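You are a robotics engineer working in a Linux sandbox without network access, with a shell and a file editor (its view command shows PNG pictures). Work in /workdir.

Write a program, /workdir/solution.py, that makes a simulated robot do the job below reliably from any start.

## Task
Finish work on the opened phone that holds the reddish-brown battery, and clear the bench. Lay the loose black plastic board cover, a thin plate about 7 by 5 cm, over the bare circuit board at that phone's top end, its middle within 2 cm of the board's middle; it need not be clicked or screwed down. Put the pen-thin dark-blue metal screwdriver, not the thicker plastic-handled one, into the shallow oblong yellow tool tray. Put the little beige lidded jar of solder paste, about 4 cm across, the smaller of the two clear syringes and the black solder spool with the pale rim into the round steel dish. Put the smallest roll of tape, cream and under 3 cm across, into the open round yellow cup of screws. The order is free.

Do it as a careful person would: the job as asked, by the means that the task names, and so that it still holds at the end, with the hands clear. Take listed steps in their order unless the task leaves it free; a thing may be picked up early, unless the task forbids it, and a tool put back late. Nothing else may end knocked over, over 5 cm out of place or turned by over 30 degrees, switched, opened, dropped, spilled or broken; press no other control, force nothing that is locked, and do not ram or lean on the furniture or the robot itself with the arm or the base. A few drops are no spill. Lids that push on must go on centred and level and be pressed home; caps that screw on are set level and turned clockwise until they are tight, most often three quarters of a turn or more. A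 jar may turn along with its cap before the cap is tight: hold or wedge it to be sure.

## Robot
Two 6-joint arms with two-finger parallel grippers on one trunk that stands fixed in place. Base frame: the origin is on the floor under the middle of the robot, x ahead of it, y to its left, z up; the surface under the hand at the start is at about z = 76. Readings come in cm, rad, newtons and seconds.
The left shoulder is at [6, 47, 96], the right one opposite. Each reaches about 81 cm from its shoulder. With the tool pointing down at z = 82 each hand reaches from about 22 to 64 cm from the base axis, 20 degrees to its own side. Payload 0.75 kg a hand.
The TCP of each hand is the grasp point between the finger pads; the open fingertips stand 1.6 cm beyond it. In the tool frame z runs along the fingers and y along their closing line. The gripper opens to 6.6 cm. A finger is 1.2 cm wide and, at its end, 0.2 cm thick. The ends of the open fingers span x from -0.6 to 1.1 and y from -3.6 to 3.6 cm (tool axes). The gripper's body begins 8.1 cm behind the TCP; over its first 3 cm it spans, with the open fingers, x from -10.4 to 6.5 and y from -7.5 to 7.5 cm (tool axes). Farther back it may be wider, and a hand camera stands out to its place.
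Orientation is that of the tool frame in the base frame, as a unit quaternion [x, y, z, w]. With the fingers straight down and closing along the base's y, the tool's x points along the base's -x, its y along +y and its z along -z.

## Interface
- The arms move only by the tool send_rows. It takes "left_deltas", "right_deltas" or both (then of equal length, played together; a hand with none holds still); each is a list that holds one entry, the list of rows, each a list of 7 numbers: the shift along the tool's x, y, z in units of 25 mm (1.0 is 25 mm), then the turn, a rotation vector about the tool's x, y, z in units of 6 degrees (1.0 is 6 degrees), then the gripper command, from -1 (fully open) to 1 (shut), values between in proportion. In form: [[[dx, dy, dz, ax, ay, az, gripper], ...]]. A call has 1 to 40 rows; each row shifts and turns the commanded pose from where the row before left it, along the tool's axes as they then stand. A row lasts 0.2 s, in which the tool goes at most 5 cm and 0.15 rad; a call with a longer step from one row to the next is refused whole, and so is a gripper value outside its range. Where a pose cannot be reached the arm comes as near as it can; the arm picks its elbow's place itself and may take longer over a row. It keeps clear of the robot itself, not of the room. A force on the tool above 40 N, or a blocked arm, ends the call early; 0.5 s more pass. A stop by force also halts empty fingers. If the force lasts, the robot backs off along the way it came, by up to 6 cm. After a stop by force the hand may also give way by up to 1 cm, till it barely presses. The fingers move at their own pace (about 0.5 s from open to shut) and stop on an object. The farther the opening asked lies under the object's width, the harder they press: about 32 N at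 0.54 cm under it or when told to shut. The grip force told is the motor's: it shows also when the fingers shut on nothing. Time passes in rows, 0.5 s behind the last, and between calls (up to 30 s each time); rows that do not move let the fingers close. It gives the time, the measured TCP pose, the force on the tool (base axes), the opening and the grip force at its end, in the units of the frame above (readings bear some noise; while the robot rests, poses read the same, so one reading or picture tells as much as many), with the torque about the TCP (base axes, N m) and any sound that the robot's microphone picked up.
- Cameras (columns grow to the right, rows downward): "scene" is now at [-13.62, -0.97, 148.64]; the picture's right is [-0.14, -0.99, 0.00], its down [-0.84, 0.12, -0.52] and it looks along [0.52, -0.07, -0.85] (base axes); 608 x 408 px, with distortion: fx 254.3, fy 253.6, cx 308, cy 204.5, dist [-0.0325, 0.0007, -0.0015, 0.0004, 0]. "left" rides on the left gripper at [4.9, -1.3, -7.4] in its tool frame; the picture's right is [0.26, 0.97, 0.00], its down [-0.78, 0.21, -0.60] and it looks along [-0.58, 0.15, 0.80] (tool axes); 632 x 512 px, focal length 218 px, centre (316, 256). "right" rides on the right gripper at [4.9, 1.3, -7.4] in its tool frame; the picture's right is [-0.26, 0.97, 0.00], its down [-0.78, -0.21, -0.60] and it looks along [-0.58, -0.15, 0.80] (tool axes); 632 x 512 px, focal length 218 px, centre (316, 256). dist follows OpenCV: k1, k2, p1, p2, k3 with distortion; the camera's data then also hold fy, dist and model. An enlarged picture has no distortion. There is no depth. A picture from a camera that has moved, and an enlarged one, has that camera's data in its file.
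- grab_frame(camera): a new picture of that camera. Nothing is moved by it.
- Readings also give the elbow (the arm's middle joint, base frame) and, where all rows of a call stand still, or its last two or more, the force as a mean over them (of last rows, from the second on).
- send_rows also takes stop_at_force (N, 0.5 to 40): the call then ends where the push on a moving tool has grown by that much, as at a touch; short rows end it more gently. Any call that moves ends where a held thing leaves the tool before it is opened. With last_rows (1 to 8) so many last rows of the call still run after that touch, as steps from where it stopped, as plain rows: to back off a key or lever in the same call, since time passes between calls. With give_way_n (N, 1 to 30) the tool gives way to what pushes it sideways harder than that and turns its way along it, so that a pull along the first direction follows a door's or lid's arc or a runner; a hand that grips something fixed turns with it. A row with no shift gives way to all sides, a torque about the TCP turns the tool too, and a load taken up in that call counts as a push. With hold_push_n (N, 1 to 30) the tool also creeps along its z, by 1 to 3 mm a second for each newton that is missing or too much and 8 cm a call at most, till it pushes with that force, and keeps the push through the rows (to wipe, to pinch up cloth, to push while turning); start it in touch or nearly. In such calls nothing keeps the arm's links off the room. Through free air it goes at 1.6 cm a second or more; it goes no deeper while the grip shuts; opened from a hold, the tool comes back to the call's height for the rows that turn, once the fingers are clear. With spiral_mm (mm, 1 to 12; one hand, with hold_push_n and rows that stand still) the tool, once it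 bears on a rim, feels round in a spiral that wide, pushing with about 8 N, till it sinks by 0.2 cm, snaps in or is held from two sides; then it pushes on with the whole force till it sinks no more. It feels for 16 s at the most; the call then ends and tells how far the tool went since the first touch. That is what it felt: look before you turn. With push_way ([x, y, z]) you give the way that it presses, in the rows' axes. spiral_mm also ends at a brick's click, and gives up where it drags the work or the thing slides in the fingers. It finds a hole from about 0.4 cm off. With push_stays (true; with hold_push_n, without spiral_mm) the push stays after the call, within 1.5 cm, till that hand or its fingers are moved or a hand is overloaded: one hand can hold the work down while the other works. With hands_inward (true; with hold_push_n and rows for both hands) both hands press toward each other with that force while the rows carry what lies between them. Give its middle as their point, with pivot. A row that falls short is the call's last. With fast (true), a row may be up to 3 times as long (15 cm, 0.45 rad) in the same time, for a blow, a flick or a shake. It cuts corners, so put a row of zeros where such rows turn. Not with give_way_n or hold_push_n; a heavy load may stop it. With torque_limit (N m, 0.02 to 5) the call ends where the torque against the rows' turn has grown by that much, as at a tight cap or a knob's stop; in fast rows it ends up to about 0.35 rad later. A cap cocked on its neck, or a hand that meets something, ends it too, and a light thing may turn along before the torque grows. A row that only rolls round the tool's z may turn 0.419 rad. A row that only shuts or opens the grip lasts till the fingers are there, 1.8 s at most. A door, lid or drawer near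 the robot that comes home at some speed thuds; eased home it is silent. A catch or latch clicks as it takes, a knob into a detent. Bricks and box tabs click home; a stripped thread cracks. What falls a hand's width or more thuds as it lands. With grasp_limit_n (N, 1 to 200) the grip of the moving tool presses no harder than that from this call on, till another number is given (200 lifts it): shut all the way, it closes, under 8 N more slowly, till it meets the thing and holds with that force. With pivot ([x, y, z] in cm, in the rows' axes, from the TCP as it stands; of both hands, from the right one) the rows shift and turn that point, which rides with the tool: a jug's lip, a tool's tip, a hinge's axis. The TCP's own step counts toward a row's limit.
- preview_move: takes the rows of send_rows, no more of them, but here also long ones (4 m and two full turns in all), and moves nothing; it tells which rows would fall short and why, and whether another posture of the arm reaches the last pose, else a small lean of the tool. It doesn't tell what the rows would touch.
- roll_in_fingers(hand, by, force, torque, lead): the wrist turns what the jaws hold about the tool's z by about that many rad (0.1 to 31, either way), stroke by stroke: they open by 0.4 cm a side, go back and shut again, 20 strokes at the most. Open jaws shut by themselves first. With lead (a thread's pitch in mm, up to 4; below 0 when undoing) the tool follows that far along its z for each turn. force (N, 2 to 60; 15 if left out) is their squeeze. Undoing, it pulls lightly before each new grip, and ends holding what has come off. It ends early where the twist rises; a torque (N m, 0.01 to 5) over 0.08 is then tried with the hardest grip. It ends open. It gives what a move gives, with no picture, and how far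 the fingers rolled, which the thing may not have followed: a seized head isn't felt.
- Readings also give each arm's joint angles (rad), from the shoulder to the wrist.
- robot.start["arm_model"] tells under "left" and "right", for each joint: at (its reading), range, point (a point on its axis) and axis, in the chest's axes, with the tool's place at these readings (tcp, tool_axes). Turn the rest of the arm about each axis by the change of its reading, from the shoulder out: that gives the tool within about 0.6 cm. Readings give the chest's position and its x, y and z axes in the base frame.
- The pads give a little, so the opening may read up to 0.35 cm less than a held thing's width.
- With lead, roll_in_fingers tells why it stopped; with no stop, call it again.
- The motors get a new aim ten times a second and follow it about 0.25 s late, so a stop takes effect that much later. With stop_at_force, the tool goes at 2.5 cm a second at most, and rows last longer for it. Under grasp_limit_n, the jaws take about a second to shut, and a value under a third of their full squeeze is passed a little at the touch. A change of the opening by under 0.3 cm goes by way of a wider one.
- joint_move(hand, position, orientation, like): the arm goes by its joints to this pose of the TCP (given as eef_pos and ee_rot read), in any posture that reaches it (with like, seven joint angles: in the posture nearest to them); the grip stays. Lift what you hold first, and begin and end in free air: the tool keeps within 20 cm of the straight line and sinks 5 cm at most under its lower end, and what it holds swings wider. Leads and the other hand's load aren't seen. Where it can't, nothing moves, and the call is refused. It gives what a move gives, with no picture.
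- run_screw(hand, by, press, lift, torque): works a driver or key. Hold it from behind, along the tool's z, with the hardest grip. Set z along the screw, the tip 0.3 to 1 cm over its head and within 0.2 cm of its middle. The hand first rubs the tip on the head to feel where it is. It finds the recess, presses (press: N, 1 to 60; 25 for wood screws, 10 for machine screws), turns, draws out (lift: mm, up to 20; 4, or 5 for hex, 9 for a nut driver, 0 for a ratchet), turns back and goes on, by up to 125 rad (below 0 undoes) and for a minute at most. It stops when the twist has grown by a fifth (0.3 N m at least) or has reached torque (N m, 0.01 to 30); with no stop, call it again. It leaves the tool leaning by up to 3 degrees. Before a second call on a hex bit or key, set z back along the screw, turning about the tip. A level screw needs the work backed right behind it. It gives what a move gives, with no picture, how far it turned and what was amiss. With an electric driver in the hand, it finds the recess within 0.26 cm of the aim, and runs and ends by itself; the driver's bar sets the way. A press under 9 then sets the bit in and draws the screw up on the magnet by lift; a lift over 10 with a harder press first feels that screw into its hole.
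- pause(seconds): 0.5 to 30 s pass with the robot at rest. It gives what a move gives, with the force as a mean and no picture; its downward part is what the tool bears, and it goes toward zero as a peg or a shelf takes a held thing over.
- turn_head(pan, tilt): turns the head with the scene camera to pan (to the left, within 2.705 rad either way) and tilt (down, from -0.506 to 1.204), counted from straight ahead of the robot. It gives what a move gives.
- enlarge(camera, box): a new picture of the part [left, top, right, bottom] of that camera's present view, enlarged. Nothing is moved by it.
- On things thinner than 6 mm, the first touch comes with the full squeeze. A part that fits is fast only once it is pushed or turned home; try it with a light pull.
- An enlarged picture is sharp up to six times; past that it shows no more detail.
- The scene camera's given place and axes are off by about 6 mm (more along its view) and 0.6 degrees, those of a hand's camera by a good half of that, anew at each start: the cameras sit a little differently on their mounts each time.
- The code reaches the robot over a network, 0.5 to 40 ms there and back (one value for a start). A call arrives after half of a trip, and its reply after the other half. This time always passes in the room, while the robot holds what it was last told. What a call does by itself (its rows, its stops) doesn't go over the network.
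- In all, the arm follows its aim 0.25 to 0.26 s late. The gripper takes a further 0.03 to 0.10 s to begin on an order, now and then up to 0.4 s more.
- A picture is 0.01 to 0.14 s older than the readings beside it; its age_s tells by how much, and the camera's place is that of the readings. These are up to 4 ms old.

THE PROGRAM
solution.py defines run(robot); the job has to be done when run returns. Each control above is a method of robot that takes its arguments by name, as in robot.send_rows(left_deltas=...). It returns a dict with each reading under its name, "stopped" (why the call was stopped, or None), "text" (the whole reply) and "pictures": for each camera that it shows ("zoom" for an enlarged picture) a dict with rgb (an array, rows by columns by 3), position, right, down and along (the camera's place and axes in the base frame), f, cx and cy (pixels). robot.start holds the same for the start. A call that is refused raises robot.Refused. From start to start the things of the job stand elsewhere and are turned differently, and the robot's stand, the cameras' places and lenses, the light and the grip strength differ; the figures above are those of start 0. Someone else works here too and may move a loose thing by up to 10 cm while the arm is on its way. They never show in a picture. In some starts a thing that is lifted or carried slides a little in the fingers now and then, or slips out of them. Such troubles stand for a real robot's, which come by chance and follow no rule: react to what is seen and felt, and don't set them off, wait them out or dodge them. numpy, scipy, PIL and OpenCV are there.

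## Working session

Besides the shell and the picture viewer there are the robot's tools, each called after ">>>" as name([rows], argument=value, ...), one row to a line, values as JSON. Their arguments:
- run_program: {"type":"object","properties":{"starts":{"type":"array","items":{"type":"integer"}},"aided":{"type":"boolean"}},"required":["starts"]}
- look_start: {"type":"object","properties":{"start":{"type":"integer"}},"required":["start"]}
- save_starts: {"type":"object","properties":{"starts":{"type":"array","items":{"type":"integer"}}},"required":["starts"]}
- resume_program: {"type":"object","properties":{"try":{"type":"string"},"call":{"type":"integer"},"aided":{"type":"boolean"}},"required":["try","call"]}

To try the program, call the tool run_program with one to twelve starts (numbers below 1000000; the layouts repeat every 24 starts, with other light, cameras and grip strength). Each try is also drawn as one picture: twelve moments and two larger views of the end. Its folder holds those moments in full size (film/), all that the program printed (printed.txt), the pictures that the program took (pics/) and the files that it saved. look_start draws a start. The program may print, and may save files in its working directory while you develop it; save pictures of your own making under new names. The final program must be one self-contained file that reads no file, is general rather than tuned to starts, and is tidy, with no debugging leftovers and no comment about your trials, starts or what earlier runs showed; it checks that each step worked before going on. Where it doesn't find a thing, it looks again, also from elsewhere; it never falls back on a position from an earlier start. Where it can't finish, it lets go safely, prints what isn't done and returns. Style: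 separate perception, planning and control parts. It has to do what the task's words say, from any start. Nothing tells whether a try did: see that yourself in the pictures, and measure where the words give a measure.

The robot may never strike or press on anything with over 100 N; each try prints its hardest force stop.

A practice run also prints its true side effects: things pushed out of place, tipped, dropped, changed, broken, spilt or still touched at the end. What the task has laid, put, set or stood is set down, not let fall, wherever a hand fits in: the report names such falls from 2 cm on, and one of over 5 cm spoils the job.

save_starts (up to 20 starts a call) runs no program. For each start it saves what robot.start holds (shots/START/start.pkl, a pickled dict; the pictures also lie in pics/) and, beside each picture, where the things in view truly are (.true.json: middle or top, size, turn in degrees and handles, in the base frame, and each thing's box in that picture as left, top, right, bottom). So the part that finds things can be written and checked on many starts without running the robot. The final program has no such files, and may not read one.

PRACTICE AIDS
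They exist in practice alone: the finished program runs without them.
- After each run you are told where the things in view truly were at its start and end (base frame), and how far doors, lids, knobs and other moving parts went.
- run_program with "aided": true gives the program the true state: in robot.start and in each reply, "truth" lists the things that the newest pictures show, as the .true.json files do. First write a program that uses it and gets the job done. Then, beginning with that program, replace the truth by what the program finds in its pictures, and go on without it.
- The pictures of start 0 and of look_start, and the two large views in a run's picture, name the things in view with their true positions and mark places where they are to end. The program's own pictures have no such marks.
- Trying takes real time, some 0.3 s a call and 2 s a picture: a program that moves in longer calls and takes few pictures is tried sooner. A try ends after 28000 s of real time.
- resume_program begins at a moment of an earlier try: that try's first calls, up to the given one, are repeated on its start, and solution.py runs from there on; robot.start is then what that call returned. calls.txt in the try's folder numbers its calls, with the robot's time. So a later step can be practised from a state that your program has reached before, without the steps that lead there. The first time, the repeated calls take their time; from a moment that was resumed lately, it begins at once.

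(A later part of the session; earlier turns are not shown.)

```bash
cd /workdir && cat src/a_head.py src/b_views.py src/c_edges.py src/d_kinds.py
```

```text
"""Finish the opened phone and clear the repair bench with a two-armed robot.

After some geometry, the file has four parts:
  perception  head-camera stereo, finding things, fixing a hand's true pose by its camera
  planning    arm kinematics, clearance, choice of hand, grasp, resting place and way
  control     friction-compensated arm moves, the cameras, picking up and setting down
  the job     six transfers, each checked in a new survey and repeated where it failed

Lengths are in cm, angles in rad, poses are 4 x 4 matrices in the base frame.
"""
from contextlib import suppress
from copy import copy
from dataclasses import dataclass, replace
from functools import cached_property
from itertools import product

import cv2
import numpy as np
from scipy import ndimage
from scipy.optimize import least_squares
from scipy.spatial.transform import Rotation

BENCH_Z = 76.0
BENCH_MIDDLE, BENCH_HALF = (43.5, 0.0), (22.5, 32.0)   # the part that the hands can reach
UP = np.array([0.0, 0.0, 1.0])
HANDS = ("left", "right")
DOWN = np.diag([-1.0, 1.0, -1.0])   # the fingers point down and close along y


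class Trouble(Exception):
    """A step did not work out; it may be tried again."""


class Lost(Trouble):
    """No view shows a thing."""


class Blocked(Trouble):
    """The room, as it was seen, leaves an arm no way."""


# ======================================================================================
# Geometry
# ======================================================================================

def turn(vector):
    """Rotation matrix of a rotation vector."""
    return cv2.Rodrigues(np.asarray(vector, float))[0]


def turns(axis, angles):
    return Rotation.from_rotvec(np.multiply.outer(angles, axis)).as_matrix()


def turn_vector(rotation):
    return Rotation.from_matrix(rotation).as_rotvec()


def pose_of(position, rotation=None):
    """The pose, or the stack of poses, with that position and rotation."""
    rotation = np.eye(3) if rotation is None else rotation
    pose = np.zeros(np.broadcast_shapes(np.shape(position)[:-1], rotation.shape[:-2]) + (4, 4))
    pose[..., :3, :3], pose[..., :3, 3], pose[..., 3, 3] = rotation, position, 1
    return pose


def inverse(pose):
    rotation = pose[:3, :3].T
    return pose_of(-rotation @ pose[:3, 3], rotation)


def carry(pose, points):
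    """Points of a frame, given in the frame that its pose is given in."""
    return np.asarray(points, float) @ pose[:3, :3].T + pose[:3, 3]


def carry_all(poses, points):
    """The points under each of a stack of poses."""
    return points @ poses[:, :3, :3].transpose(0, 2, 1) + poses[:, None, :3, 3]


def shifted(pose, shift):
    return pose_of(pose[..., :3, 3] + shift, pose[..., :3, :3])


def pose_gap(start, end):
    """Distance and angle between two poses."""
    return (np.linalg.norm(end[:3, 3] - start[:3, 3]),
            np.linalg.norm(turn_vector(start[:3, :3].T @ end[:3, :3])))


def nearest_of(poses, pose):
    return np.argmin(np.linalg.norm(poses[:, :3, 3] - pose[:3, 3], axis=1))


def between(start, end, part):
    twist = turn_vector(start[:3, :3].T @ end[:3, :3])
    return pose_of(start[:3, 3] + part * (end[:3, 3] - start[:3, 3]),
                   start[:3, :3] @ turn(part * twist))


def line_of(start, end, stride=1.0):
    """Poses on the straight way from start to end; 1 cm counts as much as 0.04 rad."""
    distance, angle = pose_gap(start, end)
    count = int(max(distance, angle / 0.04) / stride) + 1
    return np.array([between(start, end, part) for part in np.linspace(0, 1, count + 1)])


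def lines_through(*poses, stride=1.0):
    lines = [line_of(start, end, stride)[1:] for start, end in zip(poses[:-1], poses[1:])]
    return np.concatenate([[poses[0]], *lines])


def unit(vectors):
    return vectors / np.linalg.norm(vectors, axis=-1, keepdims=True)


def heading(angle):
    return np.array([np.cos(angle), np.sin(angle), 0.0])


def wrapped(angle, period=2 * np.pi):
    return (angle + period / 2) % period - period / 2


# ======================================================================================
# Perception: pictures, top views and stereo
# ======================================================================================

class Grid:
    """A level raster. Its rows run along the heading `angle`, its columns to the left."""

    def __init__(self, centre, half_size, step, angle=0.0):
        self.step = step
        self.shape = tuple(2 * int(round(half / step)) + 1 for half in half_size)
        axes = step * np.column_stack([heading(angle + np.pi / 2)[:2], heading(angle)[:2]])
        middle = (np.array(self.shape[::-1]) - 1) / 2
        self.matrix = np.eye(3)
        self.matrix[:2, :2] = axes
        self.matrix[:2, 2] = np.asarray(centre[:2]) - axes @ middle

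    def points(self, cells, z=BENCH_Z):
        """Base-frame points of (column, row) cells."""
        flat = np.asarray(cells, float) @ self.matrix[:2, :2].T + self.matrix[:2, 2]
        return np.concatenate([flat, np.broadcast_to(z, flat.shape[:-1])[..., None]], -1)

    def cells(self, points):
        back = np.linalg.inv(self.matrix)
        return np.asarray(points)[..., :2] @ back[:2, :2].T + back[:2, 2]

    def all_points(self, z=BENCH_Z):
        return self.points(np.moveaxis(np.indices(self.shape)[::-1], 0, -1), z)

    def sample(self, layer, points):
        """The layer's values in the cells nearest to the points."""
        cells = np.rint(self.cells(points)).astype(int)
        return layer[np.clip(cells[..., 1], 0, self.shape[0] - 1),
                     np.clip(cells[..., 0], 0, self.shape[1] - 1)]


@dataclass(frozen=True, eq=False)
class View:
    """A picture with its pinhole camera; `free` marks the pixels that show the room."""
    rgb: np.ndarray
    lens: np.ndarray
    pose: np.ndarray
    free: np.ndarray

    @classmethod
    def of(cls, picture):
        lens = np.array([[picture["f"], 0, picture["cx"] - 0.5],
                         [0, picture["f"], picture["cy"] - 0.5], [0, 0, 1]])
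        axes = np.column_stack([picture[name] for name in ("right", "down", "along")])
        pose = pose_of(picture["position"], Rotation.from_matrix(axes).as_matrix())
        rgb = np.ascontiguousarray(picture["rgb"], np.uint8)
        return cls(rgb, lens, pose, np.full(rgb.shape[:2], 255, np.uint8))

    @classmethod
    def mosaic(cls, tiles):
        """One view out of enlargements that were taken from the same place."""
        focal = min(tile.lens[0, 0] for tile in tiles)
        lens = np.diag([focal, focal, 1.0])
        corners = np.vstack([
            np.array([[0, 0, 1], [*tile.free.shape[::-1], 1]]) @ (lens @ np.linalg.inv(tile.lens)).T
            for tile in tiles])[:, :2]
        lens[:2, 2] = -corners.min(0)
        size = tuple(np.ptp(corners, axis=0).astype(int))
        rgb, free = np.zeros((size[1], size[0], 3), np.uint8), np.zeros(size[::-1], np.uint8)
        for tile in tiles:
            warp = (lens @ tile.pose[:3, :3].T @ tiles[0].pose[:3, :3] @ np.linalg.inv(tile.lens))
            inside = cv2.warpPerspective(tile.free, warp, size)
            inside = cv2.erode(inside, np.ones((5, 5), np.uint8)) == 255
            rgb[inside] = cv2.warpPerspective(tile.rgb, warp, size, flags=cv2.INTER_CUBIC)[inside]
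            free[inside] = 255
        return cls(rgb, lens, tiles[0].pose, free)

    @property
    def position(self):
        return self.pose[:3, 3]

    def at(self, pose):
        return replace(self, pose=pose)

    def nudged(self, step):
        return self.at(self.pose @ pose_of(step[:3], turn(step[3:])))

    def project(self, points):
        local = carry(inverse(self.pose), points) @ self.lens.T
        return local[..., :2] / np.maximum(local[..., 2:], 1e-3)

    def shows(self, points):
        columns, rows = np.rint(self.project(points)).astype(int).T
        height, width = self.free.shape
        inside = (columns >= 0) & (columns < width) & (rows >= 0) & (rows < height)
        return inside & (self.free[rows * inside, columns * inside] > 0)

    def without(self, points):
        """The view with the body masked that the points span."""
        free = self.free.copy()
        cv2.fillConvexPoly(free, cv2.convexHull(np.rint(self.project(points)).astype(np.int32)), 0)
        return replace(self, free=free)

    def rays(self, pixels):
        local = (np.asarray(pixels, float) - self.lens[:2, 2]) / self.lens[0, 0]
        return np.concatenate([local, np.ones_like(local[..., :1])], -1) @ self.pose[:3, :3].T

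    def hit(self, pixels, z=BENCH_Z):
        """Where the pixels' rays meet the level z."""
        rays = self.rays(pixels)
        return self.position + rays * ((z - self.position[2]) / rays[..., 2])[..., None]

    def slide(self, points, z):
        """The points, moved along their lines of sight to the level z."""
        rays = np.asarray(points) - self.position
        return self.position + rays * ((z - self.position[2]) / rays[..., 2])[..., None]

    def top_view(self, grid, z=BENCH_Z):
        """The picture laid on the level z, and the cells that it covers."""
        lift = np.vstack([grid.matrix[:2], [0, 0, z]]) - np.outer(self.position, [0, 0, 1])
        warp = self.lens @ self.pose[:3, :3].T @ lift
        rows, columns = grid.shape
        middle = grid.points([columns / 2, rows / 2], z)
        scale = grid.step * self.lens[0, 0] / np.linalg.norm(middle - self.position)
        rgb = cv2.GaussianBlur(self.rgb, (0, 0), 0.35 * scale) if scale > 1.5 else self.rgb
        flags = cv2.INTER_LINEAR | cv2.WARP_INVERSE_MAP
        seen = cv2.warpPerspective(self.free, warp, (columns, rows), flags=flags) == 255
        depth = warp[2, 0] * np.arange(columns) + warp[2, 1] * np.arange(rows)[:, None] + warp[2, 2]
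        return cv2.warpPerspective(rgb, warp, (columns, rows), flags=flags), seen & (depth > 0)


def texture(rgb, fine=0.7, coarse=4.0):
    """The picture's detail, freed of its light and shade and evened in contrast."""
    grey = np.log(cv2.cvtColor(rgb, cv2.COLOR_RGB2GRAY).astype(np.float32) + 12)
    detail = cv2.GaussianBlur(grey, (0, 0), fine) - cv2.GaussianBlur(grey, (0, 0), coarse)
    return detail / np.sqrt(cv2.GaussianBlur(detail * detail, (0, 0), coarse) + 0.02 ** 2)


def peak_of(scores):
    """(column, row) of the highest score, to a fraction of a cell; None on the border."""
    column, row = cv2.minMaxLoc(scores)[3]
    if not (0 < row < scores.shape[0] - 1 and 0 < column < scores.shape[1] - 1):
        return None
    near = scores[row - 1:row + 2, column - 1:column + 2].astype(float)
    slope = np.array([near[1, 2] - near[1, 0], near[2, 1] - near[0, 1]]) / 2
    mixed = (near[2, 2] + near[0, 0] - near[0, 2] - near[2, 0]) / 4
    bend = np.array([[near[1, 0] + near[1, 2] - 2 * near[1, 1], mixed],
                     [mixed, near[0, 1] + near[2, 1] - 2 * near[1, 1]]])
    if np.linalg.eigvalsh(bend)[1] > -1e-6:
        return None
    return np.array([column, row]) - np.clip(np.linalg.solve(bend, slope), -1, 1)


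def match_patches(first, second, grid, half, reach, stride, least=0.55):
    """Bench-level points where two views show the same patch of texture."""
    (one, seen_one), (other, seen_other) = first.top_view(grid), second.top_view(grid)
    one, other = texture(one), texture(other)
    window = np.ones((2 * half + 1, 2 * half + 1), np.uint8)
    usable = cv2.erode((seen_one & seen_other).astype(np.uint8), window)
    usable &= cv2.cornerMinEigenVal(one, 2 * half + 1) > 0.004
    edge = half + reach
    pairs = []
    for row in range(edge, grid.shape[0] - edge, stride):
        for column in range(edge, grid.shape[1] - edge, stride):
            if not usable[row, column]:
                continue
            scores = cv2.matchTemplate(
                other[row - edge:row + edge + 1, column - edge:column + edge + 1],
                one[row - half:row + half + 1, column - half:column + half + 1],
                cv2.TM_CCOEFF_NORMED)
            peak = peak_of(scores) if scores.max() > least else None
            if peak is not None:
                pairs.append([(column, row), peak + (column - reach, row - reach)])
    points = grid.points(np.reshape(pairs, (-1, 2, 2)))
    return points[:, 0], points[:, 1]


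def robust_fit(misfit, spread, scales, start=None, below=1.0):
    """Parameters near zero (within `spread`) that make most rows of misfit() small.

    Rows larger than the scale count ever less; negative entries may be `below` times as large.
    """
    guess = np.zeros(len(spread)) if start is None else start.copy()
    for scale in scales:
        for _ in range(3):
            errors = misfit(guess)
            slopes = np.stack([(misfit(guess + step) - errors).ravel()
                               for step in np.diag(spread) * 1e-3], 1) * 1e3
            size = np.sum(np.where(errors < 0, errors / below, errors) ** 2, 1) / scale ** 2
            weights = np.repeat((1 + size) ** -2 / scale ** 2, errors.shape[1])
            normal = slopes.T @ (slopes * weights[:, None]) + np.eye(len(spread))
            pull = slopes.T @ (weights * errors.ravel()) + guess / spread
            guess = guess - spread * np.linalg.solve(normal, pull)
    return guess


def pair_misfit(left, right, pixels_left, pixels_right):
    """How far matched rays miss each other on the bench: across and along the baseline."""
    gap = right.hit(pixels_right) - left.hit(pixels_left)
    along = unit(left.position - right.position)
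    return gap @ np.column_stack([np.cross(UP, along), along])


def calibrate_head(pairs):
    """The head camera's error on its mount, as a step along its own axes.

    Each pair of views is from one tilt and two pans, and there are two tilts. A pair's rays must
    meet, and for the bare bench they must meet at its level; much lies above that, nothing below.
    """
    spread, error = np.array([0.5, 0.5, 0.9, 0.007, 0.007, 0.007]), np.zeros(6)
    for step, reach, stride, scales in ((0.16, 14, 12, (0.5, 0.2, 0.1, 0.05)),
                                        (0.07, 5, 16, (0.05, 0.03, 0.02, 0.02))):
        grid, matches = Grid(BENCH_MIDDLE, BENCH_HALF, step), []
        for pair in pairs:
            left, right = (view.nudged(error) for view in pair)
            here, there = match_patches(left, right, grid, 9, reach, stride)
            matches.append((left.project(here), right.project(there)))
        if sum(len(pixels) for pixels, _ in matches) < 200:
            raise Trouble("the head camera's views of the bench do not match")

        def misfit(trial):
            return np.concatenate([pair_misfit(left.nudged(trial), right.nudged(trial), *pixels)
                                   for (left, right), pixels in zip(pairs, matches)])

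        error = robust_fit(misfit, spread, scales, error, below=np.array([1.0, 3.0]))
    return error


def disparities(left, right, least, count):
    """By how many columns each pixel lies further left in the right picture; NaN if unsure.

    Each picture is given as its pixels and the mask of those that show something.
    """
    margin = count + max(least, 0)
    pictures = [np.pad(np.clip(128 + 45 * texture(rgb, 0.6, 6.0), 0, 255).astype(np.uint8),
                       ((0, 0), (margin, 8))) for rgb, _ in (left, right)]
    matcher = cv2.StereoSGBM_create(
        minDisparity=least, numDisparities=count, blockSize=5, P1=400, P2=3200, disp12MaxDiff=1,
        preFilterCap=63, uniquenessRatio=12, speckleWindowSize=120, speckleRange=1)
    shift = (matcher.compute(*pictures)[:, margin:-8] / 16).astype(np.float32)
    seen_left, seen_right = (cv2.erode(seen.astype(np.uint8), np.ones((17, 17), np.uint8))
                             for _, seen in (left, right))
    sure = (shift >= least) & (seen_left > 0)
    one, other = texture(left[0]), texture(right[0])
    rows, columns = np.indices(shift.shape, np.float32)

    def mean(layer):
        return cv2.GaussianBlur(layer, (0, 0), 2.5)

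    slope = cv2.Sobel(one, cv2.CV_32F, 1, 0, scale=1 / 8)
    for _ in range(2):
        moved = cv2.remap(other, columns - shift, rows, cv2.INTER_CUBIC)
        aim = shift * slope * slope + (moved - one) * slope
        better = mean(aim * sure) / (mean(slope * slope * sure) + 1e-6)
        shift = np.where(np.abs(better - shift) < 0.7, better, shift)
    moved = cv2.remap(other, columns - shift, rows, cv2.INTER_CUBIC)
    sure &= cv2.remap(seen_right, columns - shift, rows, cv2.INTER_NEAREST) > 0
    sure &= mean(one * moved) > 0.7 * np.sqrt(mean(one * one) * mean(moved * moved))
    sure &= mean(slope * slope) > 0.004
    return np.where(sure, shift, np.nan)


def bench_heights(left, right, grid, highest=22.0):
    """Height over the bench of what each cell of the left top view shows; NaN if unsure.

    The grid's columns must run along the line from the right camera to the left one.
    """
    base, above = np.linalg.norm(left.position - right.position), left.position[2] - BENCH_Z
    count = 16 * int(np.ceil((base * highest / (above - highest) / grid.step + 4) / 16))
    mirrored = [[np.ascontiguousarray(layer[:, ::-1]) for layer in view.top_view(grid)]
                for view in (left, right)]
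    shift = disparities(*mirrored, -3, count)[:, ::-1] * grid.step
    return above * shift / (base + shift)


def room_points(left, right, focal=560.0, nearest=35.0, farthest=140.0):
    """The points of the room that two views agree on."""
    base = np.linalg.norm(right.position - left.position)
    across = unit(right.position - left.position)
    down = unit(np.cross(left.pose[:3, 2] + right.pose[:3, 2], across))
    axes = np.column_stack([across, down, np.cross(across, down)])
    size = int(1.7 * focal), int(1.5 * focal)
    lens = np.array([[focal, 0, size[0] / 2], [0, focal, size[1] / 2], [0, 0, 1]])
    pictures = []
    for view in (left, right):
        warp = lens @ axes.T @ view.pose[:3, :3] @ np.linalg.inv(view.lens)
        pictures.append((cv2.warpPerspective(view.rgb, warp, size),
                         cv2.warpPerspective(view.free, warp, size) == 255))
    least = int(focal * base / farthest)
    shift = disparities(*pictures, least, 16 * int((focal * base / nearest - least) / 16 + 1))
    rows, columns = np.nonzero(np.isfinite(shift))
    rays = np.column_stack([columns, rows, np.ones(len(rows))]) @ (axes @ np.linalg.inv(lens)).T
    return left.position + rays * (focal * base / shift[rows, columns])[:, None]


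def without_strays(points, cell, least):
    """The points that have at least so many others in the cells round them."""
    cells = np.floor((points - points.min(0)) / cell).astype(int)
    counts = np.zeros(cells.max(0) + 1, np.float32)
    np.add.at(counts, tuple(cells.T), 1)
    near = 27 * ndimage.uniform_filter(counts, 3, mode="constant")
    return points[(near[tuple(cells.T)] >= least) & (counts[tuple(cells.T)] >= least / 10)]


# ======================================================================================
# Perception: colours and edges
# ======================================================================================

# The darker third of the bench's wood, in the light that all colours below are given for.
WOOD = np.array([72.0, 54.0, 37.0])


def darker_third(top_view):
    rgb, seen = top_view
    return np.maximum(np.percentile(rgb[seen], 30, axis=0), 1)


def shade_and_hue(rgb):
    red, green, blue = np.moveaxis(np.log(np.asarray(rgb, np.float32) + 10), -1, 0)
    return np.stack([(red + green + blue) / 3, red - green, blue - green], -1)


@dataclass(frozen=True)
class Colour:
    """A colour, with how far its brightness and its hue may stray (as log ratios)."""
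    rgb: tuple
    shade_spread: float
    hue_spread: float

    def likeness(self, shades, gain):
        """How well (0 to 1) pixels fit, in a camera whose channels have that gain and clip."""
        off = shades - shade_and_hue(np.minimum(gain * self.rgb, 255))
        off /= np.float32([self.shade_spread, self.hue_spread, self.hue_spread])
        return 1 / (1 + np.sum(off * off, -1) ** 2)


class Edges:
    """Scores lines in space by the colour steps that a view shows across them."""

    def __init__(self, view, blur=0.9):
        self.view = view
        smooth = cv2.GaussianBlur(np.sqrt(view.rgb.astype(np.float32) + 4), (0, 0), blur)
        free = (view.free > 0)[..., None]
        self.steps = [cv2.Sobel(smooth, cv2.CV_32F, *order, scale=blur / 8) * free
                      for order in ((1, 0), (0, 1))]

    def strength(self, pieces):
        """Edge strength (0 to 1) of short pieces, given as (trials, count, 2 ends, 3)."""
        ends = self.view.project(pieces).astype(np.float32)
        middle, along = ends.mean(-2), ends[..., 1, :] - ends[..., 0, :]
        along /= np.linalg.norm(along, axis=-1, keepdims=True) + 1e-9
        right, down = (cv2.remap(step, middle, None, cv2.INTER_LINEAR) for step in self.steps)
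        across = np.linalg.norm(right * along[..., 1:] - down * along[..., :1], axis=-1)
        lengthwise = np.linalg.norm(right * along[..., :1] + down * along[..., 1:], axis=-1)
        clean = np.maximum(across - lengthwise, 0)
        return clean / (clean + 0.5)


def pieces_of(corners, spacing=0.25):
    """A line through the corners, cut into short pieces."""
    cut = []
    for start, end in zip(corners[:-1], corners[1:]):
        count = int(np.ceil(np.linalg.norm(np.subtract(end, start)) / spacing))
        points = np.linspace(start, end, count + 1)
        cut.append(np.stack([points[:-1], points[1:]], 1))
    return np.concatenate(cut)


def climb(score, reach, step, rounds=4):
    """The parameters within `reach` of zero with the best score: a raster, then finer ones."""
    best, reach, step = np.zeros(len(reach)), np.array(reach, float), np.array(step, float)
    for _ in range(rounds):
        axes = [np.arange(-count, count + 1) * by for count, by in zip(np.rint(reach / step), step)]
        trials = best + np.stack(np.meshgrid(*axes, indexing="ij"), -1).reshape(-1, len(best))
        parts = np.array_split(trials, len(trials) // 500 + 1)
        scores = np.concatenate([score(part) for part in parts])
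        best = trials[np.argmax(scores)]
        reach, step = np.minimum(reach, step / 2), step / 2
    return best, scores.max()


# ======================================================================================
# Perception: what the things look like
# ======================================================================================

CHARCOAL = Colour((64, 57, 53), 0.45, 0.11)
BLACK = Colour((32, 26, 22), 0.75, 0.35)
DARK = Colour((52, 48, 44), 0.65, 0.25)
GREY = Colour((165, 148, 138), 0.45, 0.12)
STEEL = Colour((165, 152, 140), 0.55, 0.13)
CREAM = Colour((225, 200, 172), 0.42, 0.16)
WHITE = Colour((245, 230, 205), 0.35, 0.16)
BEIGE = Colour((180, 150, 115), 0.35, 0.15)
GREEN = Colour((130, 150, 118), 0.45, 0.16)
RED_BROWN = Colour((172, 106, 70), 0.3, 0.16)
DARK_BLUE = Colour((24, 46, 112), 0.5, 0.4)
YELLOW = Colour((178, 120, 45), 0.4, 0.22)
OLIVE = Colour((146, 108, 42), 0.4, 0.22)


def ring(inner, outer):
    return lambda x, y: (np.hypot(x, y) >= inner) & (np.hypot(x, y) <= outer)


def strip(back, front, right, left):
    return lambda x, y: (x >= back) & (x <= front) & (y >= right) & (y <= left)


def bars(back, front, inner, outer):
    """The area from `back` to `front` along x that lies `inner` to `outer` off the x axis."""
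    return lambda x, y: (x >= back) & (x <= front) & (np.abs(y) >= inner) & (np.abs(y) <= outer)


def border(half_length, half_width, breadth):
    return lambda x, y: np.abs(np.maximum(np.abs(x) - half_length, np.abs(y) - half_width)
                               + breadth / 2) <= breadth / 2


def circle(radius, z):
    angles = np.linspace(0, 2 * np.pi, int(24 + 8 * radius))
    return pieces_of([radius * heading(angle) + z * UP for angle in angles], 1.0)


def oblong(back, front, half_width, z, corner=0.3):
    half = [(back, half_width - corner), (back + corner, half_width),
            (front - corner, half_width), (front, half_width - corner)]
    corners = half[1:] + [(x, -y) for x, y in half[::-1]] + half[:2]
    return pieces_of([(x, y, z) for x, y in corners], 0.4)


def profile(*corners):
    """Both flanks of a rod, from (x, radius) corners."""
    flank = pieces_of([(x, radius, 0) for x, radius in corners], 0.2)
    return np.concatenate([flank, flank * [1, -1, 1]])


def drum(half_length, radius):
    """The flanks of a short, thick rod, and those halves of its ends that face the eye."""
    angles = np.linspace(0, np.pi, 13)
    arc = np.array([(half_length, radius * np.cos(at), radius * np.sin(at)) for at in angles])
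    return pieces_of([*arc, *arc[::-1] * [-1, 1, 1], arc[0]], 0.3)


@dataclass(frozen=True, eq=False)
class Kind:
    """A kind of thing in its own frame: x along it, z up from its underside or a rod's axis."""
    name: str
    face: float              # height of the face that shows from above
    paint: tuple             # (area, colour, weight); under 0 where the face lacks the colour
    lines: tuple             # the edges that show
    period: float = 0.0      # the least turn that leaves it the same; 0 if it is round
    radius: float = 0.0      # of a rod that lies on its side; 0 for all else
    least: float = 0.2       # the lowest score of a true sighting
    least_edges: float = 0.3   # the same for its edges alone, in a hand's view

    @cached_property
    def outline(self):
        return np.concatenate(self.lines)

    @cached_property
    def reach(self):
        return np.linalg.norm(self.outline[..., :2], axis=-1).max()

    @cached_property
    def bounds(self):
        return self.outline.min((0, 1)), self.outline.max((0, 1))

    @cached_property
    def underside(self):
        """The points on which it may rest; those of a rod lie on its axis."""
        return self.outline[:, 0] * [1, not self.radius, 0]


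COVER = Kind(
    "board cover", 0.2, least=0.36, least_edges=0.33, period=np.pi,
    paint=((strip(-3.3, 3.3, -2.0, 2.0), CHARCOAL, 1), (strip(-3.3, 3.3, 2.0, 2.35), CHARCOAL, 1),
           (strip(-3.3, 3.3, -2.35, -2.0), CHARCOAL, 1), (border(4.1, 3.1, 0.4), CHARCOAL, -0.5)),
    lines=(oblong(-3.45, 3.45, 2.47, 0.2),))
SCREWDRIVER = Kind(
    "screwdriver", 0.0, least=0.42, least_edges=0.48, period=2 * np.pi, radius=0.5,
    paint=((bars(0.9, 4.6, 0, 0.3), DARK_BLUE, 1), (bars(-2.2, 0.3, 0, 0.25), DARK_BLUE, 1),
           (bars(-2.5, 5.0, 0.8, 1.2), DARK_BLUE, -1), (bars(5.0, 5.8, 0, 0.4), DARK_BLUE, -0.5),
           (bars(-3.8, -2.8, 0, 0.4), DARK_BLUE, -0.5),
           (bars(-1.1, -0.8, 0, 0.4), DARK_BLUE, -0.2)),
    lines=(profile((5.3, 0), (5.0, 0.48), (3.0, 0.48), (0.9, 0.38), (0.4, 0.45), (-1.4, 0.47),
                   (-2.0, 0.25), (-2.5, 0.2), (-2.5, 0)), profile((4.82, 0), (4.8, 0.4))))
SYRINGE = Kind(
    "small syringe", 0.0, least=0.47, least_edges=0.48, period=2 * np.pi, radius=0.5,
    paint=((bars(-2.0, 0.3, 0.2, 0.4), GREY, 1), (bars(0.9, 2.3, 0, 0.35), GREY, 1),
           (bars(-1.6, 2.3, 0.7, 1.0), GREY, -1), (bars(-2.3, -1.9, 0.5, 0.75), GREY, 0.5),
           (bars(-3.3, -2.6, 0.6, 1.0), GREY, -0.5), (bars(-1.8, 0.3, 0, 0.1), WHITE, 0.5)),
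    lines=(profile((3.3, 0.1), (2.8, 0.12), (2.4, 0.48), (-1.85, 0.48), (-1.9, 0.82), (-2.25, 0.82),
                   (-2.3, 0.15), (-2.6, 0.15), (-2.65, 0.42), (-2.95, 0.35), (-3.05, 0)),))
TAPE = Kind(
    "small tape roll", 1.1, least=0.5, least_edges=0.5,
    paint=((ring(1.1, 1.32), CREAM, 1), (ring(0, 0.95), CREAM, -1), (ring(1.6, 1.9), CREAM, -0.3)),
    lines=(circle(1.33, 1.1), circle(1.08, 1.1)))
TAPE_ON_EDGE = Kind(
    TAPE.name, 1.05, least=0.52, least_edges=0.45, period=np.pi, radius=1.33,
    paint=((bars(-0.45, 0.45, 0, 0.65), CREAM, 1), (bars(-0.45, 0.45, 0.65, 1.15), CREAM, 1),
           (strip(-0.5, 0.5, 1.8, 2.3), CREAM, -1), (strip(-0.5, 0.5, -2.3, -1.8), CREAM, -1),
           (bars(1.0, 1.4, 0, 0.8), CREAM, -0.5), (bars(-1.4, -1.0, 0, 0.8), CREAM, -0.5)),
    lines=(drum(0.55, 1.33),))
SPOOL = Kind(
    "solder spool", 2.3, least=0.4, least_edges=0.45,
    paint=((ring(1.52, 1.9), CREAM, 1), (ring(0, 1.35), BLACK, 1)),
    lines=(circle(1.95, 2.3), circle(1.48, 2.3)))
JAR = Kind(
    "solder paste jar", 2.9, least=0.3, least_edges=0.42,
    paint=((ring(0, 1.05), WHITE, 1), (ring(1.13, 1.27), GREEN, 0.5), (ring(1.37, 1.58), BEIGE, 1),
           (ring(1.9, 2.3), WHITE, -0.3)),
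    lines=(circle(1.62, 2.85), circle(1.3, 2.9), circle(1.13, 2.9)))
PHONE = Kind(
    "opened phone", 0.7, least=0.3, least_edges=0.3, period=2 * np.pi,
    paint=((bars(-5.4, -3.7, 0, 2.9), RED_BROWN, 1), (bars(1.3, 2.3, 0, 2.9), RED_BROWN, 1),
           (bars(-2.9, 0.4, 0, 2.2), WHITE, 0.5), (bars(3.0, 7.6, 0, 3.2), DARK, 1),
           (bars(-7.7, -6.0, 0, 3.2), DARK, 1)),
    lines=(oblong(-8.15, 8.15, 3.75, 0.75, 0.6), oblong(-5.65, 2.45, 3.15, 0.7, 0.1)))
TRAY = Kind(
    "tool tray", 1.4, least=0.3, least_edges=0.43, period=np.pi,
    paint=((border(5.1, 4.1, 0.45), YELLOW, 1), (border(6.2, 5.2, 0.5), YELLOW, -0.5)),
    lines=(oblong(-5.1, 5.1, 4.13, 1.4, 0.45), oblong(-4.78, 4.78, 3.78, 1.4)))
DISH = Kind(
    "steel dish", 3.5, least=0.28, least_edges=0.33,
    paint=((ring(0, 4.8), STEEL, 1), (ring(4.0, 4.8), STEEL, 1), (ring(5.3, 6.0), STEEL, -1)),
    lines=(circle(5.0, 3.5),))
CUP = Kind(
    "screw cup", 1.7, least=0.12, least_edges=0.24,
    paint=((ring(0, 3.1), OLIVE, 1), (ring(2.4, 3.1), OLIVE, 1), (ring(3.6, 4.2), OLIVE, -1)),
    lines=(circle(3.25, 3.4), circle(2.95, 0.0)))

DESTINATIONS = (PHONE, TRAY, DISH, CUP)
POSTURES = {TAPE: (TAPE, TAPE_ON_EDGE)}   # a roll that has fallen may stay on its edge
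FLOORS = {DISH: 0.15, CUP: 0.5}   # how high the floors of the deep vessels lie
```

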